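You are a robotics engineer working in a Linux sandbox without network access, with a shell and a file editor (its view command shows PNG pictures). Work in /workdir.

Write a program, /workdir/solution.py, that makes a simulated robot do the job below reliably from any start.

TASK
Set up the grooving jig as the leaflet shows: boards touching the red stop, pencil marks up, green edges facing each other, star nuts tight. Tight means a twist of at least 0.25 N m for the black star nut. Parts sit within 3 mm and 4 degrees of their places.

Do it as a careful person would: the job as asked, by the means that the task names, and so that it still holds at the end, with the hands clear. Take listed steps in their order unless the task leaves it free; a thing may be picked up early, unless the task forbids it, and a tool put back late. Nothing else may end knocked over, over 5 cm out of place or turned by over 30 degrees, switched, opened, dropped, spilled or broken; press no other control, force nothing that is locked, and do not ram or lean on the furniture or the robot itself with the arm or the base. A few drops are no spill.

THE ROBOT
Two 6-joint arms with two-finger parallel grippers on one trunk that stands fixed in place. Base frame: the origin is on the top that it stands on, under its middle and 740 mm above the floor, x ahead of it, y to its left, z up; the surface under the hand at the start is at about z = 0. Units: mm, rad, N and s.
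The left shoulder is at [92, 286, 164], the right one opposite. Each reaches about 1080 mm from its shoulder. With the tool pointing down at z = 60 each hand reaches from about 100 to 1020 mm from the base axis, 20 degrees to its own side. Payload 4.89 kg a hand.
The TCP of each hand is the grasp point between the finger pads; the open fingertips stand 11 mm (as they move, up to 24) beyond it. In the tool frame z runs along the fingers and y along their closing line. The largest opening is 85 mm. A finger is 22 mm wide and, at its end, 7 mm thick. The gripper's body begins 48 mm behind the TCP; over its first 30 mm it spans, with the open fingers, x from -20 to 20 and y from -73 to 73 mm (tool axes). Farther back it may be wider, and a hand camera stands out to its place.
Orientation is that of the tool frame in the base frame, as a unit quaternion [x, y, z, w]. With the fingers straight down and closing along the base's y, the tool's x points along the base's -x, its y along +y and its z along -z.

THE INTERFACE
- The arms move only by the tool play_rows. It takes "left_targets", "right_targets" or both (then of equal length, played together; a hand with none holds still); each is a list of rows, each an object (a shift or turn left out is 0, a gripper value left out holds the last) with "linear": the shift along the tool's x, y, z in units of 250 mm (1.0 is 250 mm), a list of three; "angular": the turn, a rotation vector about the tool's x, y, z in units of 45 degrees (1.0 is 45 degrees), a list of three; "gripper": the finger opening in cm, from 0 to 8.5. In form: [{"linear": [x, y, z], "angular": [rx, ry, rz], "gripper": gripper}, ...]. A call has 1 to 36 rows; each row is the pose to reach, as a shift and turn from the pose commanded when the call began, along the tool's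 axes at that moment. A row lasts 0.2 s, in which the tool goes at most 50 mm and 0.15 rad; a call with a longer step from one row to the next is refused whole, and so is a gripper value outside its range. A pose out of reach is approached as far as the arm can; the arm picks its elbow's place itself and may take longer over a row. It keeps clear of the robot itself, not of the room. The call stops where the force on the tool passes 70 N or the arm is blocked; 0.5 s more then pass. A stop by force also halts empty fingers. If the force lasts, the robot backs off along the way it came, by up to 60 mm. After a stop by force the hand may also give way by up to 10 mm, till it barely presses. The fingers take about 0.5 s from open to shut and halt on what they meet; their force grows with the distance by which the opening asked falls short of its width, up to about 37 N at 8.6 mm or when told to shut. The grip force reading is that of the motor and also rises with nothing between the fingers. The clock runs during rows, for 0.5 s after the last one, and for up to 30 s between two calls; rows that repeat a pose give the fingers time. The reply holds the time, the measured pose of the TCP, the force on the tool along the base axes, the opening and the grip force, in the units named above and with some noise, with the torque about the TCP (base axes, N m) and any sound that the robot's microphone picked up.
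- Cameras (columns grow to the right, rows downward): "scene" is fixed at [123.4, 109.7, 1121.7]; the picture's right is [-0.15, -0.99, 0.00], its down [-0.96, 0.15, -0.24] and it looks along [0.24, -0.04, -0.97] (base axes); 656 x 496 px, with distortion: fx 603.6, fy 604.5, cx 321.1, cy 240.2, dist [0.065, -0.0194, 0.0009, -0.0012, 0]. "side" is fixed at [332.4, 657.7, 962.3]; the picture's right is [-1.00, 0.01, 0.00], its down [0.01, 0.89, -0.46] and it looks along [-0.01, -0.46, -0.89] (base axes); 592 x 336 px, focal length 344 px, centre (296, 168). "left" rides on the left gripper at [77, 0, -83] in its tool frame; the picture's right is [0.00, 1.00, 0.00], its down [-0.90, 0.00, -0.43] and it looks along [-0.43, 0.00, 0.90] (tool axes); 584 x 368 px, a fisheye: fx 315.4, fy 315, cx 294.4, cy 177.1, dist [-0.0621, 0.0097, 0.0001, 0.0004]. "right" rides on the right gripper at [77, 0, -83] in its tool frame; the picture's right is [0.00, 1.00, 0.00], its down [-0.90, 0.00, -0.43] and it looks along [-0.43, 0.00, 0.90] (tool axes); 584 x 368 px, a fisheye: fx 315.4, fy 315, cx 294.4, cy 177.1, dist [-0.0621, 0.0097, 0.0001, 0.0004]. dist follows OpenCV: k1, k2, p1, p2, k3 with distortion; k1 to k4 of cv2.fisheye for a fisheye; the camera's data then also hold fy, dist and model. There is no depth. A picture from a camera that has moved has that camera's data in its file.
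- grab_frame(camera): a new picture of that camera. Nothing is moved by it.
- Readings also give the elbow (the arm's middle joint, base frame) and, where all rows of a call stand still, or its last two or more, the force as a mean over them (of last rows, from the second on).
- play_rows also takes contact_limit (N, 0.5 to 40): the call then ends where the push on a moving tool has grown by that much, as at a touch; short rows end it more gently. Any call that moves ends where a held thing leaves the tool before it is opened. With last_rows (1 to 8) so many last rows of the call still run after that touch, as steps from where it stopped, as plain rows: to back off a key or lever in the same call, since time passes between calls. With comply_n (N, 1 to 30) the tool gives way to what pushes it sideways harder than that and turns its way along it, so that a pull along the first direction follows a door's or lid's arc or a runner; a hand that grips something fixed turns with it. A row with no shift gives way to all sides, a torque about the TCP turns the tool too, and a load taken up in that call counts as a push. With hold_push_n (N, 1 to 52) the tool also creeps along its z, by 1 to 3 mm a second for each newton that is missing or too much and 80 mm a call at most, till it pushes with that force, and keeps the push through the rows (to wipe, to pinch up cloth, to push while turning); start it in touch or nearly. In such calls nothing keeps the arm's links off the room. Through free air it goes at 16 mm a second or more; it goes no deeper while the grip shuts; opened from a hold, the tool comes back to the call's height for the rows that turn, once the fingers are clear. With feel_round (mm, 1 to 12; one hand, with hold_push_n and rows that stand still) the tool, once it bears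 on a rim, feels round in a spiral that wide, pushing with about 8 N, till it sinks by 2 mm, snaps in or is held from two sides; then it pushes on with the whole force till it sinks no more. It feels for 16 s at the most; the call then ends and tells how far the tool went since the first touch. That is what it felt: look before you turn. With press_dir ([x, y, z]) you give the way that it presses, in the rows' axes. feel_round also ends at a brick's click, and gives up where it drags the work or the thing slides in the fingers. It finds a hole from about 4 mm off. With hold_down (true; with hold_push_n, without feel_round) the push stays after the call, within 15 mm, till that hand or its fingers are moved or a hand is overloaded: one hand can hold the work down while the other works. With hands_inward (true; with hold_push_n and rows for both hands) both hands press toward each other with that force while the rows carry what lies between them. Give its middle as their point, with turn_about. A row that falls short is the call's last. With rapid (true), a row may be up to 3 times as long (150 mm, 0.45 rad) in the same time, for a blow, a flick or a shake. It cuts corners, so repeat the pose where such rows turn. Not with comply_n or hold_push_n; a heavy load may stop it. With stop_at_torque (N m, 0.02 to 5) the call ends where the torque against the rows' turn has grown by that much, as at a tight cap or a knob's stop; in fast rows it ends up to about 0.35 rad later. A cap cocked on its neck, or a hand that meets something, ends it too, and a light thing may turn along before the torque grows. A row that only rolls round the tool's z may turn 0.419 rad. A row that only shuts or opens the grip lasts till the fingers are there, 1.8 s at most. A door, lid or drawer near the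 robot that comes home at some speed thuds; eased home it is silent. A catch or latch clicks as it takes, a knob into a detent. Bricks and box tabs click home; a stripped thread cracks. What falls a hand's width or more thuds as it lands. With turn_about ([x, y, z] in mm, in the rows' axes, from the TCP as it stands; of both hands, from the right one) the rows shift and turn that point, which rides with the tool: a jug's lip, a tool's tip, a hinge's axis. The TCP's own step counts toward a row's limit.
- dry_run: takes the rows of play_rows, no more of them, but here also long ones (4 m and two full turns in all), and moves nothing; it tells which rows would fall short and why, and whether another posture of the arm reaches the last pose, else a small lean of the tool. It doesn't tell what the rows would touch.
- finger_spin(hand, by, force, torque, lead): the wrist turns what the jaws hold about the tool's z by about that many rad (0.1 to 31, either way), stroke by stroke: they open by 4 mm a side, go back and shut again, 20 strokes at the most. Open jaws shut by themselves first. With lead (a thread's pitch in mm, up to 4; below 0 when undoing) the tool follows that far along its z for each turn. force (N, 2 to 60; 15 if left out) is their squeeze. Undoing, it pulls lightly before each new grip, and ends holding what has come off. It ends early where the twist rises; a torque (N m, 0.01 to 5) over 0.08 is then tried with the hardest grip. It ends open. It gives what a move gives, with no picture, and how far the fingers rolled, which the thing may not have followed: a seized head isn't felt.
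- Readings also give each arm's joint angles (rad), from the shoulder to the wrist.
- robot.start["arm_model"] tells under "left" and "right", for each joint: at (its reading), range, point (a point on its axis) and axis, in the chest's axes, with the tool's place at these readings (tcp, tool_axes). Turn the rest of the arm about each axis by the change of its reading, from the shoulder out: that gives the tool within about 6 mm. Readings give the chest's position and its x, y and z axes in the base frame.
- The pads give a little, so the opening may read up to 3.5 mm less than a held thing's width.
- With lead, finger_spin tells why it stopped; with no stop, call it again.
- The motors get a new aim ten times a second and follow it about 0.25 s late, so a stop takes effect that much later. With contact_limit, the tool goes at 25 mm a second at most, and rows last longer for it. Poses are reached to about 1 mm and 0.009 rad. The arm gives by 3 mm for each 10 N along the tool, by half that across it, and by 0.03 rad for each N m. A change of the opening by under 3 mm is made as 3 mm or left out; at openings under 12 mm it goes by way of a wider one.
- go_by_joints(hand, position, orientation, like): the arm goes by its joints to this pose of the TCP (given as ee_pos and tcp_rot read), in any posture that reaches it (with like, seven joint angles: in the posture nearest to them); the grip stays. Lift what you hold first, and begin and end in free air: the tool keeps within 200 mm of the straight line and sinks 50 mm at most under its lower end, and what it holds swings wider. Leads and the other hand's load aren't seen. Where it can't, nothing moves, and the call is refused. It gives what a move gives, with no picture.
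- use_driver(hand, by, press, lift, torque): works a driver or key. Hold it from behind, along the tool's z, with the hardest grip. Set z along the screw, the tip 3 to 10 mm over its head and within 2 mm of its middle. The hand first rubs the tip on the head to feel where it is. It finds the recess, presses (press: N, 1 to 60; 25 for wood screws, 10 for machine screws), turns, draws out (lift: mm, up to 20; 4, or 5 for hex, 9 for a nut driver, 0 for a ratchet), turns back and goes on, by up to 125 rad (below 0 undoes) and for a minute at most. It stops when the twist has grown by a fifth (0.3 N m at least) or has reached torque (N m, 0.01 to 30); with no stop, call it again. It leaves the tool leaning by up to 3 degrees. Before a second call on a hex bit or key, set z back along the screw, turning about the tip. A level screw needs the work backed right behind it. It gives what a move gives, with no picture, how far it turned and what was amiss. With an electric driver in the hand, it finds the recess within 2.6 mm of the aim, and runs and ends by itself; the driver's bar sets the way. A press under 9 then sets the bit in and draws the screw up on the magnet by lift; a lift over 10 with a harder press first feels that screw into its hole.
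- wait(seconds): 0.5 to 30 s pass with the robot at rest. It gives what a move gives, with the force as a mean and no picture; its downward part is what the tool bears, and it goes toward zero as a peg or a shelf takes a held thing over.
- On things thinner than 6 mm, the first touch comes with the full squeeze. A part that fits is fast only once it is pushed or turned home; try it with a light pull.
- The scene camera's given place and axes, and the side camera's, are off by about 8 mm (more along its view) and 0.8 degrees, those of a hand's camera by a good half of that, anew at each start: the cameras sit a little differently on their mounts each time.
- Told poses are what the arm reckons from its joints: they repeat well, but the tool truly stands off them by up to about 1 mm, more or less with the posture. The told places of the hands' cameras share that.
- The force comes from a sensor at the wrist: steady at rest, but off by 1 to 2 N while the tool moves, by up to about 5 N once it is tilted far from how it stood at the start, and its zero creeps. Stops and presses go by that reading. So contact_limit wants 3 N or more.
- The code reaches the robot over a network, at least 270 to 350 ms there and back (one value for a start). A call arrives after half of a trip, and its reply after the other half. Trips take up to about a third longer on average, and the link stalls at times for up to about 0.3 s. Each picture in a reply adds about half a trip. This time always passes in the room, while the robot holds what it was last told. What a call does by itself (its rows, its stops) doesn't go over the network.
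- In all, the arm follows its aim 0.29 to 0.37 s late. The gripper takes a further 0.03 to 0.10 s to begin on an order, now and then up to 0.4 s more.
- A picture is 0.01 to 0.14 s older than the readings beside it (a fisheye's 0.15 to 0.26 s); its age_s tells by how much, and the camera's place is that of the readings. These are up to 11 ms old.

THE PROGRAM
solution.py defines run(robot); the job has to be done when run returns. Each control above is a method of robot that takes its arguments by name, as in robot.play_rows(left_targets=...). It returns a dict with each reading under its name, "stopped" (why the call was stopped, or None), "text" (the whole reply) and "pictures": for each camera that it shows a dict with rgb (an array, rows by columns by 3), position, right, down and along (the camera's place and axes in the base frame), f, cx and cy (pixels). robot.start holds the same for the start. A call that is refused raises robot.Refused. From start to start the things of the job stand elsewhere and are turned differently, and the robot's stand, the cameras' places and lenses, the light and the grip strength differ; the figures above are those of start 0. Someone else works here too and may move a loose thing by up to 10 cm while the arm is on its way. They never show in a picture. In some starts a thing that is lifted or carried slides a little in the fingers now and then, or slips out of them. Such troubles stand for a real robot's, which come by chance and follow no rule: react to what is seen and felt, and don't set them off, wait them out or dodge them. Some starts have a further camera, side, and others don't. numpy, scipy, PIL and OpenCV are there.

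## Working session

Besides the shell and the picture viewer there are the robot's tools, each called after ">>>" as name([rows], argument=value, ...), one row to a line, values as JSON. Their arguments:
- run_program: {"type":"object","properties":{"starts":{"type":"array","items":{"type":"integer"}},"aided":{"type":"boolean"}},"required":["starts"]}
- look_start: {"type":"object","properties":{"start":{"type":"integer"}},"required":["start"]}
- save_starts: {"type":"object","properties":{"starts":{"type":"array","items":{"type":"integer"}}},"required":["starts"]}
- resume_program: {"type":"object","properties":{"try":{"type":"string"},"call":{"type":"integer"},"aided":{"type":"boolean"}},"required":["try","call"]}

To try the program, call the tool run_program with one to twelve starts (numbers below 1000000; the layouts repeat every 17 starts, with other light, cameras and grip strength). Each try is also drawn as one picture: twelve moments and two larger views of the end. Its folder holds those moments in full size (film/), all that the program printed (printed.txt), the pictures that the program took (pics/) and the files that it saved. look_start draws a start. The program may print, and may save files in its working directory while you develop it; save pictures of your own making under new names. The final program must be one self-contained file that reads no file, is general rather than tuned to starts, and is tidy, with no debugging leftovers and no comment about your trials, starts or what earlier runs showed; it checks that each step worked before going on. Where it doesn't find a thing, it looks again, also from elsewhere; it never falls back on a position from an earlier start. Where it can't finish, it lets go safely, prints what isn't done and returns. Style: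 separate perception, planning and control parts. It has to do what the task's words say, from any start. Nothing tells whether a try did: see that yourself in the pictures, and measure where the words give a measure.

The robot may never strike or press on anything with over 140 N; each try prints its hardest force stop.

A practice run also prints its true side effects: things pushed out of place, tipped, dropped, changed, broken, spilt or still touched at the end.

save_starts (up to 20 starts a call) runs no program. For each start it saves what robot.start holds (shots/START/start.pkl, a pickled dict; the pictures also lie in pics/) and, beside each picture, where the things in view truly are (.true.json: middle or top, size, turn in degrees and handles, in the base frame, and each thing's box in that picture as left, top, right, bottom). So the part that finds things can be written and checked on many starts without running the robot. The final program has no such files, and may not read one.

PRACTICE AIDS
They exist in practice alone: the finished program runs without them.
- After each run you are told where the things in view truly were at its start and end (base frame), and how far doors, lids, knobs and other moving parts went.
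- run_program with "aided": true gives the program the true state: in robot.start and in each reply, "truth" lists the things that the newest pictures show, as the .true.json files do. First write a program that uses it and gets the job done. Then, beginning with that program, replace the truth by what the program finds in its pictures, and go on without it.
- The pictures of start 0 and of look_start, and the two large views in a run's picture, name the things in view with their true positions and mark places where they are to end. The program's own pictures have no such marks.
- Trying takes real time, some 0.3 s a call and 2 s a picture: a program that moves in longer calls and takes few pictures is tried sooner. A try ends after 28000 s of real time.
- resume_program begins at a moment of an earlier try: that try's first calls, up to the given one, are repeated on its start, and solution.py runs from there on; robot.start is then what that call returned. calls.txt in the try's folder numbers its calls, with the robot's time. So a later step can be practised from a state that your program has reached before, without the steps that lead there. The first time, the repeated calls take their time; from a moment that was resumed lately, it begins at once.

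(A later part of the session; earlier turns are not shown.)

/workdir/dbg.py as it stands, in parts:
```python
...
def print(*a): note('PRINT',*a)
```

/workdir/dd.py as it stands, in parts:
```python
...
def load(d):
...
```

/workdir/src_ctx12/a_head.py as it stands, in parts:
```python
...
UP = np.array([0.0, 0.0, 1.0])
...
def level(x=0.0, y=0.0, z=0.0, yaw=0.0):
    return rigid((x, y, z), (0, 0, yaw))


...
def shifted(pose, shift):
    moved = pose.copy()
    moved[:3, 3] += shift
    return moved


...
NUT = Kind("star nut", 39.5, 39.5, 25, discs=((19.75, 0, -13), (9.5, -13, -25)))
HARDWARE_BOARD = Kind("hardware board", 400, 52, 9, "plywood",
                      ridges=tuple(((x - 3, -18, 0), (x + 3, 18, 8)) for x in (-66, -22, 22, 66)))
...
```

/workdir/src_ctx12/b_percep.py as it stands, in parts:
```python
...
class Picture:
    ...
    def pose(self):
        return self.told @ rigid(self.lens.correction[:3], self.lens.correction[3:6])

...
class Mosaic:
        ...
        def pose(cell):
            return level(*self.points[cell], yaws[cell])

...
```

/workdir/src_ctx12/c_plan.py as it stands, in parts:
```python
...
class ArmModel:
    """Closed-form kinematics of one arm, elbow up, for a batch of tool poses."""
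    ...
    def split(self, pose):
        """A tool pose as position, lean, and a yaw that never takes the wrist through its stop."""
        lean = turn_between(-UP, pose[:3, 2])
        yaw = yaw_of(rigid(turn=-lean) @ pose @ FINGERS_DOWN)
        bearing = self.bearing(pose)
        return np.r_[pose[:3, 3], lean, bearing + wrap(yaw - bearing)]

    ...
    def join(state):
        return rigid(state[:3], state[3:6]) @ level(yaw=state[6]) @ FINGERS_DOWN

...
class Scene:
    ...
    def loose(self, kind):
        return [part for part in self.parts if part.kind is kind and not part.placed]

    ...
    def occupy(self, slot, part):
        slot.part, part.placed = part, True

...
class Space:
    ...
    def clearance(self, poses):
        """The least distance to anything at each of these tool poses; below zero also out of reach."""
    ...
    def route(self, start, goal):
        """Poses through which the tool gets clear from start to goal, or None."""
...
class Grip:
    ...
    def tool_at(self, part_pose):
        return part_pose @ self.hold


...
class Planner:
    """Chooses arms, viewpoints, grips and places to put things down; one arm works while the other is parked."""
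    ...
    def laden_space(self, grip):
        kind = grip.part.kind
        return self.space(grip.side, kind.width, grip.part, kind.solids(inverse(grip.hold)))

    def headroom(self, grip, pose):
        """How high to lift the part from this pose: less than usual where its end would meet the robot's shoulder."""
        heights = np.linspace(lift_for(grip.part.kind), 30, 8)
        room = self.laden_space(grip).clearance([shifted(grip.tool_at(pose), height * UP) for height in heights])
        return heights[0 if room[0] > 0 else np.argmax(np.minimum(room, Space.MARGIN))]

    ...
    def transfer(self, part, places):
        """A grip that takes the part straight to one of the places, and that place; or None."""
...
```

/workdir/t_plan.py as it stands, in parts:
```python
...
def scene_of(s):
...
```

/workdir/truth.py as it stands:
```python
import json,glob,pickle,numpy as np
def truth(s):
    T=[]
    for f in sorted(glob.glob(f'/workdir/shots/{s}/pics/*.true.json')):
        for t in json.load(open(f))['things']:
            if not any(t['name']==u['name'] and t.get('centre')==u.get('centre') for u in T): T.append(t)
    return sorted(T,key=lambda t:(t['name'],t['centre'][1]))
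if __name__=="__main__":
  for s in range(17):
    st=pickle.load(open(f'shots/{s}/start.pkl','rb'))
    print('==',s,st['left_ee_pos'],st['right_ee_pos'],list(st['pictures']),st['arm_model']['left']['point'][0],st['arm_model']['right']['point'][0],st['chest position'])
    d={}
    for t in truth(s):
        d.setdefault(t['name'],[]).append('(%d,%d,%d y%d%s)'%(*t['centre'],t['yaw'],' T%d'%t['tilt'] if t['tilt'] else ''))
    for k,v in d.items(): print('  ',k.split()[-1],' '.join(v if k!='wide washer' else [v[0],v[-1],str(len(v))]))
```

```bash
cd /workdir && sed -n 1,102p src/c_plan.py && sed -n 295,384p src/c_plan.py
```

```text
# ======================================================================================
# Planning
# ======================================================================================

class ArmModel:
    """Closed-form kinematics of one arm, elbow up, for a batch of tool poses."""

    BALLS_OF_FOOT, BALLS_TO_ELBOW = 2, 22
    MOST_LEAN_BACK, MOST_BEND = np.radians(53), np.radians(160.5)    # near these the arm meets the robot's body

    def __init__(self, model, chest):
        points, axes = np.array(model["point"]) + chest, np.array(model["axis"])
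        across = axes[1]

        def in_plane(link):
            return length(link - across * (link @ across))

        self.base = points[0]
        self.sense = axes[0][2]
        self.shoulder_side, self.elbow_side, self.wrist_side = (points[[1, 3, 5]] - self.base) @ across
        self.upper, self.fore = in_plane(points[3] - points[1]), in_plane(points[4] - points[3])
        self.wrist = abs((points[6] - points[5]) @ axes[5])
        self.hand = abs((np.array(model["tcp"]) + chest - points[5]) @ axes[6])
        self.limits = np.array(model["range"])[[0, 1, 3, 4, 5, 6]]
        self.limits[1, 0], self.limits[2, 1] = -self.MOST_LEAN_BACK, self.MOST_BEND

    def bearing(self, poses):
        """The direction of the arm's plane."""
        centre = poses[..., :3, 3] - self.hand * poses[..., :3, 2] - self.base
        sine = np.clip(self.wrist_side / length(centre[..., :2]), -1, 1)
        return np.arctan2(centre[..., 1], centre[..., 0]) - np.arcsin(sine)

    def solve(self, poses):
        """Joint angles, the joints' places, and how far (rad) the nearest joint is from its limit."""
        along = poses[:, :3, 2]
        centre = poses[:, :3, 3] - self.hand * along
        bearing = self.bearing(poses)
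        out, across = heading(bearing), heading(bearing + np.pi / 2)
        link = unit(np.cross(along, across))
        reach = centre - self.wrist * link - self.base
        ahead, above = (reach * out).sum(1), reach[:, 2]
        cosine = (ahead ** 2 + above ** 2 - self.upper ** 2 - self.fore ** 2) / (2 * self.upper * self.fore)
        bend = np.arccos(np.clip(cosine, -1, 1))
        lean = np.arctan2(ahead, above) - np.arctan2(self.fore * np.sin(bend), self.upper + self.fore * np.cos(bend))
        roll = np.arctan2((np.cross(-link, poses[:, :3, 0]) * along).sum(1), -(link * poses[:, :3, 0]).sum(1))
        joints = np.stack([self.sense * bearing, lean, bend,
                           lean + bend + np.arctan2(link[:, 2], (link * out).sum(1)),
                           np.pi / 2 - self.sense * np.arcsin(np.clip((along * across).sum(1), -1, 1)),
                           self.sense * roll], 1)
        room = np.minimum(joints - self.limits[:, 0], self.limits[:, 1] - joints).min(1)
        room = np.minimum(room, (length((centre - self.base)[:, :2]) - abs(self.wrist_side) - 20) / 100)
        room = np.minimum(room, bend - 0.25)
        shoulder = self.base + self.shoulder_side * across
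        upper = self.upper * (np.sin(lean)[:, None] * out + np.cos(lean)[:, None] * UP)
        places = {"shoulder": shoulder, "upper end": shoulder + upper,
                  "elbow": self.base + upper + self.elbow_side * across,
                  "fore end": self.base + ahead[:, None] * out + above[:, None] * UP + self.elbow_side * across,
                  "wrist": centre - self.wrist * link, "centre": centre, "flange": centre + 100 * along,
                  "across": across, "link": link, "along": along}
        return joints, places, room

    def balls(self, poses):
        """The arm without its gripper as balls (x, y, z, radius), from its foot to its flange."""
        at = self.solve(poses)[1]
        base = np.broadcast_to(self.base, at["centre"].shape)
        outward = np.sign(self.shoulder_side) * at["across"]
        chain = [(base * (1, 1, 0), base * (1, 1, 0.5), 2, 78), (base + 15 * UP, at["shoulder"] + 15 * outward, 4, 66),
                 (at["shoulder"], at["upper end"], 9, 60), (at["upper end"] + 15 * outward, at["elbow"], 3, 66),
                 (at["elbow"], at["fore end"], 8, 48), (at["fore end"] - 15 * outward, at["wrist"], 4, 48),
                 (at["wrist"] - 15 * at["link"], at["centre"], 3, 48),
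                 (at["centre"] - 15 * at["along"], at["flange"], 3, 46)]
        balls = []
        for start, end, count, radius in chain:
            middles = start[:, None] + np.linspace(0, 1, count)[:, None] * (end - start)[:, None]
            balls.append(np.concatenate([middles, np.full((len(poses), count, 1), radius)], 2))
        return np.concatenate(balls, 1)

    def split(self, pose):
        """A tool pose as position, lean, and a yaw that never takes the wrist through its stop."""
        lean = turn_between(-UP, pose[:3, 2])
        yaw = yaw_of(rigid(turn=-lean) @ pose @ FINGERS_DOWN)
        bearing = self.bearing(pose)
        return np.r_[pose[:3, 3], lean, bearing + wrap(yaw - bearing)]

    @staticmethod
    def join(state):
        return rigid(state[:3], state[3:6]) @ level(yaw=state[6]) @ FINGERS_DOWN

    def rows_through(self, poses, shift, turn):
        """Poses along straight legs between the given ones, in steps that ease in and out."""
        rows = []
        for start, end in zip(map(self.split, poses), map(self.split, poses[1:])):
            change = end - start
            rolls_only = length(change[:3]) < 0.5 and length(change[3:6]) < 0.005
            swing = abs(change[6]) / (2.7 if rolls_only else 1) + length(change[3:6])
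            count = int(np.ceil(max(length(change[:3]) / shift, swing / turn, 1)))
            weights = np.r_[0.5, np.ones(count - 1), 0.5] if count > 1 else np.ones(1)
            rows += [self.join(start + part * change) for part in np.cumsum(weights) / weights.sum()]
        return rows

class Space:
    """The room that one arm has, with its fingers at some opening and perhaps a load in them."""

    MARGIN = 12.0
    SHYNESS = np.r_[8, 20, 12, 16, 29, 29, np.full(16, 16)]    # how far the robot keeps its hand off its arms' balls

    def __init__(self, arm, obstacles, other_arm, gap, load=()):
        self.arm, self.obstacles, self.other_arm = arm, obstacles, other_arm
        self.body = Boxes([(np.eye(4), hand_blocks(gap)), (np.eye(4), CAMERA_BLOCK), *load])

    def clearance(self, poses):
        """The least distance to anything at each of these tool poses; below zero also out of reach."""
        poses = np.asarray(poses)
        balls = self.arm.balls(poses)
        near = np.concatenate([balls[:, :self.arm.BALLS_TO_ELBOW], np.tile(self.other_arm, (len(poses), 1, 1))], 1)
        near[..., :3] = (near[..., :3] - poses[:, None, :3, 3]) @ poses[:, :3, :3]
        near[..., 3] += np.resize(self.SHYNESS, near.shape[1])
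        between = length(balls[:, :, None, :3] - self.other_arm[:, :3]) - balls[:, :, None, 3] - self.other_arm[:, 3]
        gaps = [self.body.gap_to_boxes(poses, self.obstacles), self.body.gap_to_balls(near), between.min((1, 2)) - 15,
                self.obstacles.gap_to_balls(balls[:, self.arm.BALLS_OF_FOOT:]) - 5]
        return np.where(self.arm.solve(poses)[2] > 0.04, np.min(gaps, 0), -1e3)

    def along(self, poses):
        return self.clearance(self.arm.rows_through(poses, 15, 0.08)).min()

    def route(self, start, goal):
        """Poses through which the tool gets clear from start to goal, or None."""
        ends = self.clearance([start, goal])
        if ends[1] < 0:
            return None
        needed = min(self.MARGIN, ends.min() - 1)

        def free(*poses):
            return self.along(poses) >= needed

        def ways():
            yield []
            for lift in (0, 50):
                rises = [(end, max(start[2, 3], goal[2, 3]) + lift - end[2, 3]) for end in (start, goal)]
                yield [shifted(end, rise * UP) for end, rise in rises if rise > 1]
            outward, inward, stops = [], [], self.stops_between(start, goal)
            for stop in stops[self.clearance(stops) > needed][:120]:
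                if free(start, stop):
                    outward.append(stop)
                    yield from ([stop, *more] for more in [[]] + [[other] for other in inward[:4]])
                if free(stop, goal):
                    inward.append(stop)
                    yield from ([other, stop] for other in outward[:4])

        return next(([*way, goal] for way in ways() if free(start, *way, goal)), None)

    def stops_between(self, start, goal):
        """Poses scattered about the arc round the arm's foot, none below its lower end; the nearest to it first."""
        chance, cost = np.random.default_rng(0), np.array([1, 1, 1, 300, 300, 300, 150])
        start, goal = self.arm.split(start), self.arm.split(goal)
        shares = np.clip(chance.uniform(-0.2, 1.2, 500), 0, 1)
        ends = np.array([start, goal])[:, :2] - self.arm.base[:2]
        radii, angles = (np.interp(shares, (0, 1), both) for both in (length(ends), np.arctan2(ends[:, 1], ends[:, 0])))
        stops = start + shares[:, None] * (goal - start)
        stops[:, :3] = self.arm.base + radii[:, None] * heading(angles)
        stops[:, 2] = chance.uniform(min(start[2], goal[2]), max(start[2], goal[2]) + 120, 500)
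        scatter = chance.uniform(0.5, 2, (500, 1)) * chance.normal(0, (90, 90, 0, 0, 0, 0, 0.5), stops.shape)
        stops += scatter
        order = np.argsort(length((stops - start) * cost) + length((stops - goal) * cost) + length(scatter * cost))
        return np.array([self.arm.join(stop) for stop in stops[order]])


PARKED = {"left": tool_pose((300, 720, 400), 0.8), "right": tool_pose((300, -720, 400), -0.8)}
OTHER_SIDE = {"left": "right", "right": "left"}
GRIP_DEPTH, PINCH_START, RELEASE, MOST_SLANT = 9.5, 2.5, 4.5, np.radians(56)
CLEAR_OF_FOOT = 112.0    # how far from the axis of an arm's foot a part can be lifted straight up
ROUND_YAWS = np.radians(np.add.outer((0, 30, 15, 45), np.arange(0, 360, 60))).ravel()


def lift_for(kind):
    """How high a part is lifted: over all that lies about, and a long part higher, as it may swing."""
    return 72 + 0.09 * kind.length


@dataclass
class Grip:
    """A way to hold a part: `hold` is the tool's pose in the part's frame."""
    side: str
    part: Part
    hold: np.ndarray
    opening: float

    def tool_at(self, part_pose):
        return part_pose @ self.hold
```

```bash
cd /workdir && sed -n 400,690p src/c_plan.py
```

```text
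        yield hold_with_tips_at(kind, tool_pose((offset, 0, 8 * abs(np.sin(lean)) - depth), yaw, lean))


def straight_holds(kind):
    """Holds along a round part's axis; a nut is best taken between its lobes."""
    for depth, yaw in itertools.product((13, 10) if kind is NUT else (4.5,), ROUND_YAWS):
        yield hold_with_tips_at(kind, tool_pose((0, 0, -depth), yaw))


def level_diameters(part):
    """The yaws at which level fingers close along a diameter of a round part."""
    axis = part.pose[:3, 2]
    if abs(axis[2]) > (0.97 if part.kind is NUT else 0.995):
        return yaw_of(part.pose) + ROUND_YAWS[:12 if part.kind is NUT else None]
    return np.arctan2(axis[1], axis[0]) + np.array([0, np.pi])


def rim_holds(part):
    """Holds on a round part's rim with the fingers level, those first that lie nearest to its axis."""
    seats = {NUT: ((0, 6.5), (4, 5), (-4, 5), (7, 3), (-7, 3)),
             WASHER: ((0, 4), (5, 3), (-5, 3), (8.5, 3), (-8.5, 3))}[part.kind]
    pitches = np.radians((0, 12, -12, 24, -24, 35, -35, 45, -45, 55, -55))
    holds = []
    for yaw, pitch, (aside, beyond) in itertools.product(level_diameters(part), pitches, seats):
        tips = tool_pose(part.middle, yaw, pitch) @ rigid((aside, 0, beyond))
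        holds.append(hold_with_tips_at(part.kind, inverse(part.pose) @ tips))
    return sorted(holds, key=lambda hold: round(slant_of(hold) / 0.1))


def pinch_holds(part):
    """Upright fingertips ride up over a washer that lies flat; their corners take it, once they touch down."""
    leans = np.radians((-40, -30, -50, 30, -22, 22))
    for aside, lean, yaw in itertools.product((0, 2, -2), leans, level_diameters(part)):
        corner = tool_pose(part.middle + PINCH_START * UP + aside * heading(yaw), yaw, lean)
        yield hold_with_tips_at(WASHER, inverse(part.pose) @ corner @ level(x=-np.sign(lean) * FINGER_HALF))


def fitting_holds(part):
    """The holds in which a part can be fitted to the jig."""
    if not part.kind.discs:
        return list(flat_holds(part.kind, True))
    if part.kind is NUT:
        return list(straight_holds(NUT))
    return [*straight_holds(WASHER), *(rim_holds(part) if tilt_of(part.pose) > 0.1 else ()), *pinch_holds(part)]


def moving_holds(part):
    """The holds in which a part can be laid elsewhere."""
    if not part.kind.discs:
        return list(flat_holds(part.kind, False))
    return rim_holds(part) if part.kind is NUT else fitting_holds(part)


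def resting_poses(grip):
    """Lists of ways in which the held part can lie at the origin: upright, then a nut on its side and on its rim."""
    kind = grip.part.kind
    fall = 4.5 if kind is WASHER else 0.0
    square = level(yaw=-np.arctan2(-grip.hold[0, 1], grip.hold[1, 1]))
    for tilt in np.radians((0, 49, 86) if kind is NUT else (0,)):
        poses = [rigid(turn=(0, sign * tilt, 0)) @ square for sign in ((1, -1) if tilt else (1,))]
        poses = [shifted(pose, (fall - kind.underside(pose)) * UP) for pose in poses
                 if slant_of(grip.tool_at(pose)) < MOST_SLANT]
        yield [level(yaw=turn * np.pi / 4) @ pose for pose in poses for turn in range(8)]


class Planner:
    """Chooses arms, viewpoints, grips and places to put things down; one arm works while the other is parked."""

    # Ways to look at a point, the best first: how much higher, how far back, and at what pitch.
    STANCES = [(0, 0, 0), (30, 60, 0), (30, -80, -0.45), (120, 0, -0.2), (120, 110, 0.15), (120, -150, -0.6)]

    def __init__(self, scene, arms):
        self.scene, self.arms = scene, arms
        self.parked = {side: arm.balls(PARKED[side][None])[0] for side, arm in arms.items()}
        self.working, self.failed_grips, self.chance = "right", [], np.random.default_rng(0)

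    def space(self, side, gap, without=None, load=(), other_arm=None):
        other_arm = self.parked[OTHER_SIDE[side]] if other_arm is None else other_arm
        return Space(self.arms[side], self.scene.obstacles(side, without), other_arm, gap, load)

    def sides_for(self, point):
        """The arms, the handier one first."""
        def awkwardness(side):
            return abs(length((point - self.arms[side].base)[:2]) - 450) - 120 * (side == self.working)

        return sorted(self.arms, key=awkwardness)

    def viewpoints(self, point, height, count, facing=0.0):
        """An arm, and `count` poses about `height` over the point from which its camera sees it from several sides."""
        yaws = facing + np.radians((0, 90, -90, 45, -45, 135, -135, 180))
        for extra, back, pitch in self.STANCES:
            above = point + (height + extra) * UP
            poses = np.array([tool_pose(above - back * heading(yaw), yaw, pitch) for yaw in yaws])
            for side in self.sides_for(point):
                free = np.flatnonzero(self.space(side, FULL_GAP).clearance(poses) > Space.MARGIN + 3)
                if len(free) >= count:
                    others = sorted(free[1:], key=lambda k: abs(abs(wrap(yaws[k] - yaws[free[0]])) - 1.6))
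                    return side, list(poses[[free[0], *others][:count]])
        return self.working, []

    def reachable(self, space, poses, lift):
        """Yields the indices of the tool poses that can be come down to from `lift` above."""
        for index, pose in enumerate(poses):
            column = np.array([shifted(pose, height * UP) for height in (0, 20, 45, lift)])
            in_reach = space.arm.solve(column)[2].min() > 0.08
            if in_reach and all(space.clearance(stretch).min() > 1.2 for stretch in (column[:1], column[1:])):
                yield index

    def reaches(self, side, pose, gap, part=None, lift=72):
        return bool(list(self.reachable(self.space(side, gap, part), [pose], lift)))

    def laden_space(self, grip):
        kind = grip.part.kind
        return self.space(grip.side, kind.width, grip.part, kind.solids(inverse(grip.hold)))

    def headroom(self, grip, pose):
        """How high to lift the part from this pose: less than usual where its end would meet the robot's shoulder."""
        heights = np.linspace(lift_for(grip.part.kind), 30, 8)
        room = self.laden_space(grip).clearance([shifted(grip.tool_at(pose), height * UP) for height in heights])
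        return heights[0 if room[0] > 0 else np.argmax(np.minimum(room, Space.MARGIN))]

    def near_foot(self, kind, pose):
        feet = np.array([[(*arm.base[:2], pose[2, 3], CLEAR_OF_FOOT) for arm in self.arms.values()]])
        return Boxes(kind.solids(pose)).gap_to_balls(feet)[0] < 0

    def sidestep(self, grip):
        """Poses of the held part that take it away from an arm's foot before it is lifted; none if it lies clear."""
        kind, start = grip.part.kind, shifted(grip.part.pose, 4 * UP)
        if not self.near_foot(kind, start):
            return []
        space = self.laden_space(grip)
        least = min(space.clearance([grip.tool_at(start)])[0], 3) - 1
        ends = [shifted(start, far * way) for far in (15, 30, 45, 60) for way in heading(np.arange(12) * np.pi / 6)]
        ends = [end for end in ends
                if not self.near_foot(kind, end) and space.along([grip.tool_at(start), grip.tool_at(end)]) > least]
        return [start, max(ends, key=lambda end: self.headroom(grip, end))] if ends else []

    def has_failed(self, tool):
        return any(length((tool - failed)[:3, 3]) < 6 and abs(tool[:3, 1] @ failed[:3, 1]) > 0.98
                   for failed in self.failed_grips)

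    def grips(self, part, holds):
        """Yields the grips by which the part can be taken, in the order of the holds."""
        kind, sides = part.kind, self.sides_for(part.middle)
        ajar, shut = ({side: self.space(side, kind.width + spare, part) for side in sides} for spare in (6, 0))
        if self.scene.on_ridge(part):
            holds = [hold for hold in holds if not is_pinch(kind, hold)]
        for hold, side in itertools.product(holds, sides):
            tool = part.pose @ hold
            if slant_of(tool) > MOST_SLANT or self.has_failed(tool):
                continue
            if list(self.reachable(ajar[side], [tool], lift_for(kind))) and shut[side].clearance([tool])[0] > 0.8:
                spares = () if is_pinch(kind, hold) else (18, 12)
                spare = next((spare for spare in spares if self.reaches(side, tool, kind.width + spare, part)), 6)
                yield Grip(side, part, hold, kind.width + spare)

    def landings(self, grip, places):
        """Yields those of the places where the grip can put the part down."""
        space = self.space(grip.side, grip.part.kind.width + RELEASE, grip.part)
        for index in self.reachable(space, (grip.tool_at(place) for place in places), lift_for(grip.part.kind)):
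            if self.headroom(grip, places[index]) == lift_for(grip.part.kind):
                yield places[index]

    def transfer(self, part, places):
        """A grip that takes the part straight to one of the places, and that place; or None."""
        for grip in itertools.islice(self.grips(part, fitting_holds(part)), 60):
            if part.kind is NUT and not self.can_spin(grip.side, grip.tool_at(places[0]), part):
                continue
            arm = self.arms[grip.side]
            roll = arm.split(grip.tool_at(part.pose))[6]
            handiest = sorted(places, key=lambda place: abs(arm.split(grip.tool_at(place))[6] - roll / 2))
            for place in self.landings(grip, handiest):
                return grip, place
        return None

    def handiest(self, parts, places):
        """The part to take next: one that lies on top, that can go straight to its place, and that is near."""
        parts = sorted(parts, key=lambda part: length(part.middle - places[0][:3, 3]) - 100 * (part.middle[2] > 24))
        return next((part for plan in (self.transfer, self.regrip) for part in parts if plan(part, places)), parts[0])

    def squaring_pushes(self, slack):
        """(slot, start, travel, fingers' gap) of the pushes that the boards need, in order, in the jig's frame."""
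        from_afar, sideways, lengthways = [], [], []
        for slot, fence in zip(self.scene.slots_of(BOARD), self.scene.slots_of(STRIP)):
            lies, sign = inverse(self.scene.jig) @ slot.part.pose, np.sign(slot.pose[1, 3])
            outer_side = carry(lies, [(x * STRIP.length / 2, sign * BOARD.width / 2, 0) for x in (-1, 1)])
            edge = (sign * outer_side[:, 1]).max()
            if edge > BOARD.width + slack and fence.part is None:
                start = level(0, sign * (edge + 16), 4, -sign * np.pi / 2)
                sideways.append((slot, start, edge + 5.5 - BOARD.width, 66))
            short = (slot.pose - lies)[0, 3]
            if short > 22:
                from_afar.append((slot, level(*carry(lies, (-BOARD.length / 2 - 19, 0, 0))[:2], 4), short, 0))
            elif short > slack:
                lengthways.append((slot, level(lies[0, 3] - BOARD.length / 2 - 19, slot.pose[1, 3], 4), short + 11, 0))
        return from_afar or sideways + lengthways

    def fingertips_at(self, spot, gap, may_lean):
        """An arm, and its most upright pose with the fingertips at the spot and closing along its y; or None."""
        axes = [(0, 1, 0), (0, -1, 0)] + ([(1, 0, 0), (-1, 0, 0)] if gap == 0 else [])
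        leans = [np.zeros(3)] + [angle * np.array(axis) for angle in (0.2, 0.35, 0.5) for axis in axes if may_lean]
        for lean, side, yaw in itertools.product(leans, self.sides_for(spot[:3, 3]), (0, np.pi)):
            pose = spot @ rigid(10 * np.sin(length(lean)) * UP, lean) @ tool_pose(tip_reach(gap) * UP, yaw)
            if self.reaches(side, pose, gap):
                return side, pose
        return None

    def can_spin(self, side, tool, part):
        """Whether this arm has room to turn its wrist at the tool's pose, or as much as the other has."""
        poses = [tool @ level(yaw=turn * np.pi / 8) for turn in range(16)]
        room = {one: (self.space(one, 58, part).clearance(poses) > 3).sum() for one in self.arms}
        return room[side] >= room[OTHER_SIDE[side]]

    def free_places(self, part, poses):
        """The poses, moved to where the part lies well clear of all else and within easy reach; the best first."""
        spots = np.mgrid[220:541:32, -640:641:32, 0:1].reshape(3, -1).T
        feet = np.array([arm.base * (1, 1, 0) for arm in self.arms.values()])
        spots = spots[(length(spots[:, None] - feet).min(1) > 275) & self.scene.on_bench(spots, 70)]
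        others = Boxes(self.scene.things(part) + [(self.scene.jig, Scene.BENCH_ENDS)]
                       + [(level(*foot), ((-85, -85, 0), (85, 85, 100))) for foot in feet])
        options = []
        for pose in poses:
            places = np.array([shifted(pose, spot) for spot in spots])
            room = Boxes([(np.eye(4), part.kind.block)]).gap_to_boxes(places, others)
            cost = length(spots[:, :2] - part.middle[:2]) - 6 * np.minimum(room, 70)
            options += [(cost[k], places[k]) for k in np.argsort(cost)[:16] if room[k] > 20]
        return [place for _, place in sorted(options, key=lambda option: option[0])]

    def resting_place(self, grip):
        """A free place on the table for the held part, as upright as the grip allows; or None."""
        for poses in resting_poses(grip):
            for place in self.landings(grip, self.free_places(grip.part, poses)):
                return place
        return None

    def neighbours(self, part):
        """The loose parts that may hem this one in, nearest first."""
        body = Boxes(part.kind.solids(part.pose))
        gaps = {other: body.gap_to(Boxes(other.kind.solids(other.pose)))
                for kind in (BOARD, STRIP, RAIL, NUT) for other in self.scene.loose(kind) if other is not part}
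        return sorted((other for other in gaps if gaps[other] < 25), key=gaps.get)

    def regrip(self, part, places=()):
        """A grip, and a free place on the table from where the part is better to take to `places`; or None."""
        grips = list(itertools.islice(self.grips(part, moving_holds(part)), 40))
        for rank in range(3 if part.kind is NUT else 1):
            for grip in grips:
                poses = list(resting_poses(grip))[rank]
                if poses and (rank == 0 or not places or tilt_of(poses[0]) < tilt_of(part.pose) - 0.3):
                    for place in itertools.islice(self.landings(grip, self.free_places(part, poses)), 8):
                        with lying_at(part, place):
                            if rank or not places or self.transfer(part, places):
                                return grip, place
        return None

    def slides(self, part):
        """Yields straight shifts, short ones first, that bring the part to where the fingers get round it."""
        others, body = Boxes(self.scene.things(part)), Boxes(part.kind.solids(shifted(part.pose, 3 * UP)))
        least = min(body.gap_to(others), 1) - 1
        lanes = [yaw_of(pose) for pose in (self.scene.jig, *(board.pose for board in self.scene.loose(HARDWARE_BOARD)))]
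        ways = np.r_[np.add.outer(lanes, np.arange(4) * np.pi / 2).ravel(), np.arange(12) * np.pi / 6]
        for distance, way in itertools.product((28, 12, 52, 92, 152, 232, 6), heading(self.chance.permutation(ways))):
            path = np.array([rigid(step * way) for step in np.linspace(0, distance, distance // 4 + 1)])
            end = path[-1] @ part.pose
            if body.gap_to_boxes(path, others).min() > least and self.scene.on_bench(end[:3, 3], 45):
                with lying_at(part, end):
                    helps = next(self.grips(part, moving_holds(part)[:150:2]), None)
                if helps:
                    yield distance * way

    def drag(self, part):
        """For a part that the fingers can't get round: an arm, its pose on the part, and a shift to a freer spot."""
        upside_down = rigid(turn=(np.pi, 0, 0)) @ part.pose
        top = np.r_[part.middle[:2], -part.kind.underside(upside_down)] if part.kind.discs else part.pose[:3, 3]
        for shift in itertools.islice(self.slides(part), 8):
            along = level(*top + 3 * UP, np.arctan2(shift[1], shift[0]))
            for aside, turn in itertools.product((0, 5, -5, 9, -9), (0, np.pi / 2)):
                plan = self.fingertips_at(along @ level(yaw=turn) @ level(y=aside), 0, True)
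                if plan and self.space(plan[0], 0, part).along([plan[1], shifted(plan[1], shift)]) > 1:
                    return *plan, shift
        return None


@contextlib.contextmanager
def lying_at(part, pose):
    """Lets plans be made as if the part lay at this pose."""
    now, part.pose = part.pose, pose
    try:
        yield
    finally:
        part.pose = now
```

```bash
cd /workdir && cat t_plan2.py; ls shots | tr '\n' ' '; sed -n 159,293p src/c_plan.py
```

```text
import sys
from t_plan import *
st=pickle.load(open('shots/0/start.pkl','rb'))
NF=pickle.load(open('nutfits.pkl','rb'))
def f(p): return '(%d,%d y%d t%d)'%(*p[:2,3],np.degrees(yaw_of(p)),np.degrees(tilt_of(p)))
for s in eval(sys.argv[1]):
    sc=scene_of(s); T=[t for t in truth(s) if t['centre'][1]<680]
    for p in sc.parts:
        t=min(T,key=lambda t:length(np.array(t['centre'][:2])-p.pose[:2,3])+50*(p.kind is HARDWARE_BOARD))
        if p.kind is NUT and t['tilt']:
            R=level(yaw=np.radians(t['yaw']))@rigid(turn=(0,np.radians(t['tilt']),0)); p.pose=shifted(R,t['centre']-carry(R,(0,0,-12.5)))
            p.pose=shifted(p.pose,max(0,-NUT.underside(p.pose))*UP)
    for p in sc.parts:
        if p.kind is HARDWARE_BOARD: p.pose[2,3]=9
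        if p.kind is WASHER: p.pose[2,3]=19
        if p.kind is NUT:
            for s_,t,pose,_ in NF:
                if s_%17==s and length(carry(pose,(0,0,-12.5))-carry(p.pose,(0,0,-12.5)))<8 and t['tilt']: p.pose=pose
    pl=Planner(sc,{k:ArmModel(st['arm_model'][k],st['chest position']) for k in('left','right')}); out=[]; t0=time.time()
    for slot in sc.slots:
        k=slot.kind
        rel=shifted(slot.pose,{BOARD:(-8.5,9.5*np.sign(slot.pose[1,3]),0),STRIP:(0,0,11.5),WASHER:(0,0,5)}.get(k,(0,0,0)))
        places=[sc.jig@rel@level(yaw=t) for t in slot.turns]; o=''
        if not sc.loose(k): out.append('none'); continue
        for n in range(5):
            p=pl.handiest(sc.loose(k),places); plan=pl.transfer(p,places)
            if plan:
                sl=np.degrees(slant_of(plan[0].tool_at(p.pose)))
                o+=plan[0].side[0]+('/%d'%sl if sl>1 else '')+('' if plan[0].opening-k.width>15 else '.%d'%(plan[0].opening-k.width)); pl.working=plan[0].side
                g=plan[0]; ss=pl.sidestep(g); o+=('<ss %s>'%(ss[-1]-p.pose)[:2,3].round() if ss else '<NEAR>' if pl.near_foot(k,p.pose) else ''); p.pose=ss[-1] if ss else p.pose; hr=pl.headroom(g,p.pose)
                sp=pl.space(g.side,k.width,p,k.solids(inverse(g.hold))); a=shifted(g.tool_at(p.pose),hr*UP); b=shifted(g.tool_at(plan[1]),max(58,lift_for(k)-k.underside(rel))*UP); t1=time.time(); w=sp.route(a,b)
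                if hr<lift_for(k)-1 or not w or len(w)>1: o+='{h%d c%d %s %.0fs}'%(hr,sp.clearance([a])[0],w and len(w),time.time()-t1)
                break
            plan=pl.regrip(p,places)
            if not plan:
                for q in pl.neighbours(p):
                    plan=pl.regrip(q)
                    if plan: o+='[N %s s%d>%s]'%(f(q.pose),np.degrees(slant_of(plan[0].tool_at(q.pose))),f(plan[1])); q.pose=plan[1]; break
                if plan: continue
            if not plan: o+='FAIL'+f(p.pose)+str(p.pose[:3,2]); pickle.dump((sc,p),open('/tmp/fail_%d_%d.pkl'%(s,p.pose[1,3]),'wb')); break
            g=plan[0]; ss=pl.sidestep(g); o+=('<ss %s h%d>'%((ss[-1]-p.pose)[:2,3].round(),pl.headroom(g,ss[-1])) if ss else '<NEAR>' if pl.near_foot(k,p.pose) else ''); o+='[%s%s s%d>%s s%d]'%(g.side[0],f(p.pose),np.degrees(slant_of(g.tool_at(p.pose))),f(plan[1]),np.degrees(slant_of(g.tool_at(plan[1])))); p.pose=plan[1]
        sc.occupy(slot,p); p.pose=sc.jig@(level(*rel[:2,3],16) if k is BOARD else slot.pose)
        if slot is sc.slots[1]:
            for _ in range(1):
              for sl_,start,travel,gap in pl.squaring_pushes(.8):
                ok=pl.fingertips_at(sc.jig@start,gap,True)
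                if ok and slant_of(ok[1])>.01: o+='push%d'%np.degrees(slant_of(ok[1]))
                if not ok: o+='NOPUSH'
                sc.note_push(sl_,start)
        out.append(o)
    print(s,'%.0fs'%(time.time()-t0),' '.join(out),flush=True)
0 1 10 11 12 13 14 15 16 2 3 4 5 6 7 8 9 def leaflet_slots():
    """The places of the parts, in the order in which the leaflet fills them."""
    any_way, stack = tuple(np.arange(12) * np.pi / 6), BOARD.thickness + RAIL.thickness
    at_stop = STOP_FACE - BOARD.length / 2
    return ([Slot(BOARD, level(at_stop, sign * BOARD.width / 2, BOARD.thickness)) for sign in (1, -1)]
            + [Slot(STRIP, level(0, sign * STUD_Y, STRIP.thickness), (0.0, np.pi)) for sign in (1, -1)]
            + [Slot(RAIL, level(sign * STUD_X, 0, stack, -sign * np.pi / 2)) for sign in (1, -1)]
            + [Slot(WASHER, level(*stud[:2], stack + WASHER.thickness), any_way) for stud in STUDS]
            + [Slot(NUT, level(*stud[:2], stack + WASHER.thickness + NUT.thickness), any_way) for stud in STUDS])


class Scene:
    """What is known to be on the table."""

    TABLE = ((-2000, -2000, -100), (2000, 2000, 0))
    MAST = [((-150, -52, 0), (75, 52, 150)), ((-60, -45, 0), (45, 45, 1100))]
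    OFF_LIMITS = {"left": ((-600, -800, 0), (90, 0, 1100)),    # beyond the mast
                  "right": ((-600, 0, 0), (90, 800, 1100))}
    UNSEEN = [((100, -800, 0), (900, 800, 70)), ((560, -450, 0), (900, 450, 270)), ((685, -2000, 0), (900, 2000, 2000))]
    WALL = [((-2000, -BENCH_BACK - 200, -JIG_TOP), (2000, -BENCH_BACK, 2000))]
    BENCH_ENDS = [((x, -BENCH_BACK, -JIG_TOP), (x + 10, BENCH_BACK, 100)) for x in (-BENCH_HALF - 10, BENCH_HALF)]
    JIG_BLOCKS = [((JIG_ENDS[0], -JIG_HALF[1], -JIG_TOP), (JIG_ENDS[1], JIG_HALF[1], 0)),
                  ((STOP_FACE, -STOP_HALF, 0), (STOP_BACK, STOP_HALF, STOP_HEIGHT))]
    STUD_BLOCKS = [(stud - (STUD_RADIUS, STUD_RADIUS, 0), stud + (STUD_RADIUS, STUD_RADIUS, STUD_HEIGHT))
                   for stud in STUDS]

    def __init__(self):
        self.jig = self.leaflet = None
        self.parts, self.slots = [], leaflet_slots()

    @property
    def placed(self):
        return [part for part in self.parts if part.placed]

    def loose(self, kind):
        return [part for part in self.parts if part.kind is kind and not part.placed]

    def slots_of(self, kind):
        return [slot for slot in self.slots if slot.kind is kind]

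    def missing(self, kind):
        """How many parts of this kind are still to be found."""
        wanted = sum(slot.part is None for slot in self.slots_of(kind)) if self.slots_of(kind) else 1
        return wanted - len(self.loose(kind))

    def add(self, kind, poses):
        """Notes parts at these poses, as far as they are new and wanted."""
        for part in (Part(kind, pose) for pose in poses):
            new = not any(part.is_sight_of(other) for other in self.parts)
            if new and self.missing(kind) > 0 and not self.on_leaflet(part.middle) and not self.within_jig(part.middle):
                self.parts.append(part)

    def occupy(self, slot, part):
        slot.part, part.placed = part, True

    def vacate(self, part):
        part.placed = False
        for slot in self.slots:
            if slot.part is part:
                slot.part, slot.checked = None, False

    def name_of(self, slot):
        return f"{slot.kind.name} {self.slots_of(slot.kind).index(slot) + 1}"

    def misfit(self, part, slot):
        """By what shift and what angle the part is off the slot."""
        off = inverse(self.jig @ slot.pose) @ part.pose
        turn = 0.0 if part.kind.discs else min(abs(wrap(yaw_of(off) - turn)) for turn in slot.turns)
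        return off[:3, 3], np.hypot(turn, tilt_of(off))

    def expected(self, slot):
        """Where to look for the slot's part: a board where it last lay, a part on studs in its very place."""
        off = inverse(self.jig @ slot.pose) @ slot.part.pose
        if slot.kind is BOARD:
            return self.jig @ slot.pose @ level(*off[:2, 3], 0, yaw_of(off))
        return self.jig @ slot.pose

    def fits(self, part, slot):
        """Whether the part lies in the slot, or so that pushing, pressing or screwing will get it there."""
        shift, turn = self.misfit(part, slot)
        if part.kind is BOARD:
            outward = shift[1] * np.sign(slot.pose[1, 3])
            return -115 < shift[0] < 2 and -4 < outward < 15 and abs(shift[2]) < 3 and turn < 0.06
        if part.kind is WASHER:
            return length(shift[:2]) < 2.5 and abs(shift[2]) < 3 and turn < 0.15
        sinks = part.kind.underside(inverse(self.jig) @ part.pose) < STUD_HEIGHT + (2 if part.kind is NUT else -1)
        return length(shift[:2]) < 3.5 and shift[2] > -3 and sinks and turn < (0.3 if part.kind is NUT else 0.15)

    def adopt(self, part):
        """Counts a loose part as placed if it lies in an empty slot."""
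        for slot in self.slots_of(part.kind):
            if slot.part is None and self.fits(part, slot):
                self.occupy(slot, part)
                break
        return part.placed

    def note_push(self, slot, start):
        """Moves the slot's board to where a push along the x of `start` has brought it."""
        lies = inverse(self.jig) @ slot.part.pose
        axis = int(abs(start[1, 0]) > 0.5)
        lies[axis, 3] = slot.pose[axis, 3] - 10 * (slot.pose[0, 3] - lies[0, 3] > 22)
        slot.part.pose = self.jig @ (level(*lies[:3, 3]) if axis else lies)

    def things(self, without=None):
        """All that stands on the table, as (frame, boxes in that frame) pairs."""
        groups = [(np.eye(4), self.MAST)]
        if self.leaflet is None:
            return groups + [(np.eye(4), self.UNSEEN)]
        half = LEAFLET_WIDTH / 2 + 5
        groups += [(self.jig, self.JIG_BLOCKS + self.STUD_BLOCKS + self.WALL),
                   (self.leaflet @ rigid(turn=(0, -LEAFLET_SLOPE, 0)), ((0, -half, -200), (LEAFLET_LENGTH, half, 3)))]
        return groups + [group for part in self.parts if part is not without for group in part.kind.solids(part.pose)]

    def on_leaflet(self, point):
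        """What seems to lie there is only printed."""
        local = carry(inverse(self.leaflet), point)
        return local[0] > 5 and abs(local[1]) < LEAFLET_WIDTH / 2 + 20

    def within_jig(self, point):
        """What seems to lie there is the jig's own plate."""
        local = carry(inverse(self.jig), point)
        return local[2] < -3 and (abs(local[:2]) < np.subtract(JIG_HALF, 10)).all()

    def on_ridge(self, part):
        ball = np.r_[part.middle, 4][None, None]
        return any(Boxes([(tray.pose, tray.kind.ridges)]).gap_to_balls(ball)[0] < 0
                   for tray in self.loose(HARDWARE_BOARD))

    def on_bench(self, points, margin):
        local = carry(inverse(self.jig), points)
        return (abs(local[..., 0]) < BENCH_HALF - margin) & (local[..., 1] > margin - BENCH_BACK)

    def obstacles(self, side, without=None):
        return Boxes([(np.eye(4), [self.TABLE, self.OFF_LIMITS[side]])] + self.things(without))
```

```bash
cd /workdir && cat > t_route.py <<'E'
import sys
from t_plan import *
st=pickle.load(open('shots/0/start.pkl','rb'))
for s in eval(sys.argv[1]):
    sc=scene_of(s)
    pl=Planner(sc,{k:ArmModel(st['arm_model'][k],st['chest position']) for k in('left','right')})
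    for slot in sc.slots[:10]:
        p=sc.loose(slot.kind)[0]; sc.occupy(slot,p); p.pose=sc.jig@slot.pose
    nuts=sc.loose(NUT); p=nuts[0]
    for q in nuts[1:]: sc.parts.remove(q)
    for q in sc.loose(HARDWARE_BOARD): q.pose[2,3]=9
    for slot in sc.slots[10:]:
        places=[sc.jig@slot.pose@level(yaw=t) for t in slot.turns]; out=[]
        for y in (-290,290):
          for yaw in np.arange(0,360,45)+7:
            p.pose=level(sc.jig[0,3]+170,sc.jig[1,3]+y,NUT.thickness,np.radians(yaw))
            t0=time.time(); plan=pl.transfer(p,places); t1=time.time()
            if not plan: out.append('-'); continue
            g=plan[0]; k=NUT
            sp=pl.laden_space(g); a=shifted(g.tool_at(p.pose),pl.headroom(g,p.pose)*UP); b=shifted(g.tool_at(plan[1]),29*UP)
            w=sp.route(a,b); c=sp.clearance([b])[0]
            out.append('%s%s%s'%(g.side[0],len(w) if w else 'X','(%.0f)'%c if c<12 else '')+('[%.0fs]'%(t1-t0) if t1-t0>1.5 else ''))
        print(s,np.round(places[0][:2,3]),' '.join(out),flush=True)
E
time python3 t_route.py "[9,8]"; python3 - <<'E'
from t_plan import *
for s in range(17): print(s, scene_of(s).jig[:2,3].round(), end='; ')
E
nproc
```

```text
9 [159.  43.] - - - - - - - - l1 l1 l1 l1 l1 l1 l1 l1
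9 [301.  43.] r1 r1 r1 r1 r1 r1 r1 r1 l1 l1 l1 l1 l1 l1 l1 l1
9 [159. -83.] r1 r1 r1 r1 r1 r1(6) r1(6) r1 r2 r1 r1 r1 r1 r2(6) r2(6) r2
9 [301. -83.] r1 r1 r1 r1 r1 r1 r1 r1 r1 r1 r1 r1 r1 l1 r1 r1
8 [209.  -7.] r1 r1 r1 r1 r1 r1 r1 r1 l1 l1 l1 l1 l1 l1 l1 l1
8 [351.  -7.] r1 r1 r1 r1 r1 r1 r1 r1 l1 l1 l1 l1 l1 l1 l1 l1
8 [ 209. -133.] r1 r1 r1 r1 r1 r1 r1 r1 l1(11) l1(11) l1(11) l1(11) l1(11) l1(11) l1(11) l1(11)
8 [ 351. -133.] r1 r1 r1 r1 r1 r1 r1 r1 l1 l1 l1 l1 l1 l1 l1 l1
0 [330.  80.]; 1 [ 330. -120.]; 2 [330. -20.]; 3 [330.  80.]; 4 [ 330. -120.]; 5 [ 330. -120.]; 6 [ 330. -120.]; 7 [ 330. -120.]; 8 [280. -70.]; 9 [230. -20.]; 10 [330. -20.]; 11 [330.  80.]; 12 [330.  80.]; 13 [330.  80.]; 14 [280. 130.]; 15 [280. -70.]; 16 [330. -20.]; 2
real	0m24.812s
user	0m23.497s
sys	0m1.537s
```

```bash
cd /workdir && cat > t_route2.py <<'E'
import sys
from t_plan import *
st=pickle.load(open('shots/9/start.pkl','rb'))
sc=scene_of(9)
pl=Planner(sc,{k:ArmModel(st['arm_model'][k],st['chest position']) for k in('left','right')})
for slot in sc.slots[:12]:
    p=sc.loose(slot.kind)[0]; sc.occupy(slot,p); p.pose=sc.jig@slot.pose
nuts=sc.loose(NUT); p=nuts[0]
for q in nuts[1:]: sc.parts.remove(q)
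for q in sc.loose(HARDWARE_BOARD): q.pose[2,3]=9
slot=sc.slots[12]
places=[sc.jig@slot.pose@level(yaw=t) for t in slot.turns]
for yaw in range(-180,180,15):
    p.pose=level(400,-308,NUT.thickness,np.radians(yaw))
    g,place=pl.transfer(p,places)
    sp=pl.laden_space(g); a=shifted(g.tool_at(p.pose),pl.headroom(g,p.pose)*UP); b=shifted(g.tool_at(place),29*UP)
    t0=time.time(); w=sp.route(a,b); t1=time.time()-t0
    arm=pl.arms[g.side]
    print(yaw,g.side,np.degrees([arm.split(a)[6],arm.split(b)[6]]).round(),w and len(w),sp.clearance([shifted(b,h*UP) for h in (-29,0,20,50,80,120)]).round(1),'%.1f'%t1)
E
python3 t_route2.py
```

```text
-180 right [-120.  -60.] 1 [-7.   5.8  5.8  5.8  5.8  5.8] 0.0
-165 right [-165.  -90.] 1 [-7.  22.  29.4 31.  40.7 40.7] 0.0
-150 right [-150.  -60.] 1 [-7.   5.8  5.8  5.8  5.8  5.8] 0.0
-135 right [-135.  -60.] 1 [-7.   5.8  5.8  5.8  5.8  5.8] 0.0
-120 right [-120.  -60.] 1 [-7.   5.8  5.8  5.8  5.8  5.8] 0.0
-105 right [-105.  -60.] 1 [-7.   5.8  5.8  5.8  5.8  5.8] 0.0
-90 right [-90. -60.] 1 [-7.   5.8  5.8  5.8  5.8  5.8] 0.0
-75 right [-75. -60.] 1 [-7.   5.8  5.8  5.8  5.8  5.8] 0.0
-60 right [-60.   0.] 1 [-7.  13.7 13.7 13.7 13.7 13.7] 0.0
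-45 right [-45.   0.] 1 [-7.  13.7 13.7 13.7 13.7 13.7] 0.0
-30 right [-30.   0.] 1 [-7.  13.7 13.7 13.7 13.7 13.7] 0.0
-15 right [-15.   0.] 1 [-7.  13.7 13.7 13.7 13.7 13.7] 0.0
0 right [0. 0.] 1 [-7.  13.7 13.7 13.7 13.7 13.7] 0.0
15 right [15.  0.] 1 [-7.  13.7 13.7 13.7 13.7 13.7] 0.0
30 right [30.  0.] 1 [-7.  13.7 13.7 13.7 13.7 13.7] 0.0
45 right [45. 30.] 1 [-7.  22.  37.1 40.  47.2 47.2] 0.0
60 right [60. 30.] 1 [-7.  22.  37.1 40.  47.2 47.2] 0.0
75 right [75. 30.] 1 [-7.  22.  37.1 40.  47.2 47.2] 0.0
90 right [90. 30.] 1 [-7.  22.  37.1 40.  47.2 47.2] 0.0
105 right [105.  60.] 1 [-7.  22.  29.4 35.  42.1 42.1] 0.0
120 right [120.  60.] 1 [-7.  22.  29.4 35.  42.1 42.1] 0.0
135 right [135.  60.] 1 [-7.  22.  29.4 35.  42.1 42.1] 0.0
150 right [150.  90.] 1 [-7.  22.  29.4 30.9 44.5 44.5] 0.0
165 right [165.  90.] 1 [-7.  22.  29.4 30.9 44.5 44.5] 0.0
```

```bash
cd /workdir && cat > mp.py <<'E'
import cv2,numpy as np,glob,os,sys,json
d=sys.argv[1]; t0,t1=float(sys.argv[2]),float(sys.argv[3])
fs=sorted(glob.glob(d+'/pics/*.png'), key=lambda p:int(os.path.basename(p).split('_')[0]))
calls=[l.split() for l in open(d+'/calls.txt')]
grabs=[c for c in calls if c[3].startswith('grab')]
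ims=[]
for g,f in list(zip(grabs[::-1],fs[::-1]))[::-1]:
    if t0<float(g[1])<t1:
        j=json.load(open(f[:-3]+'json'))
        im=cv2.resize(cv2.imread(f),(380,240)); cv2.putText(im,f"{g[0]} {g[1]}s z{j['position'][2]:.0f}",(5,20),0,.6,(0,255,255),2); ims.append(im)
ims=ims[:16]
while len(ims)%4: ims.append(ims[0]*0)
cv2.imwrite(sys.argv[4],np.vstack([np.hstack(ims[k:k+4]) for k in range(0,len(ims),4)]))
E
python3 mp.py runs/038_start172 112 190 v/a.png; python3 mp.py runs/039_start175 150 230 v/b.png
```

```text
(no output)
```

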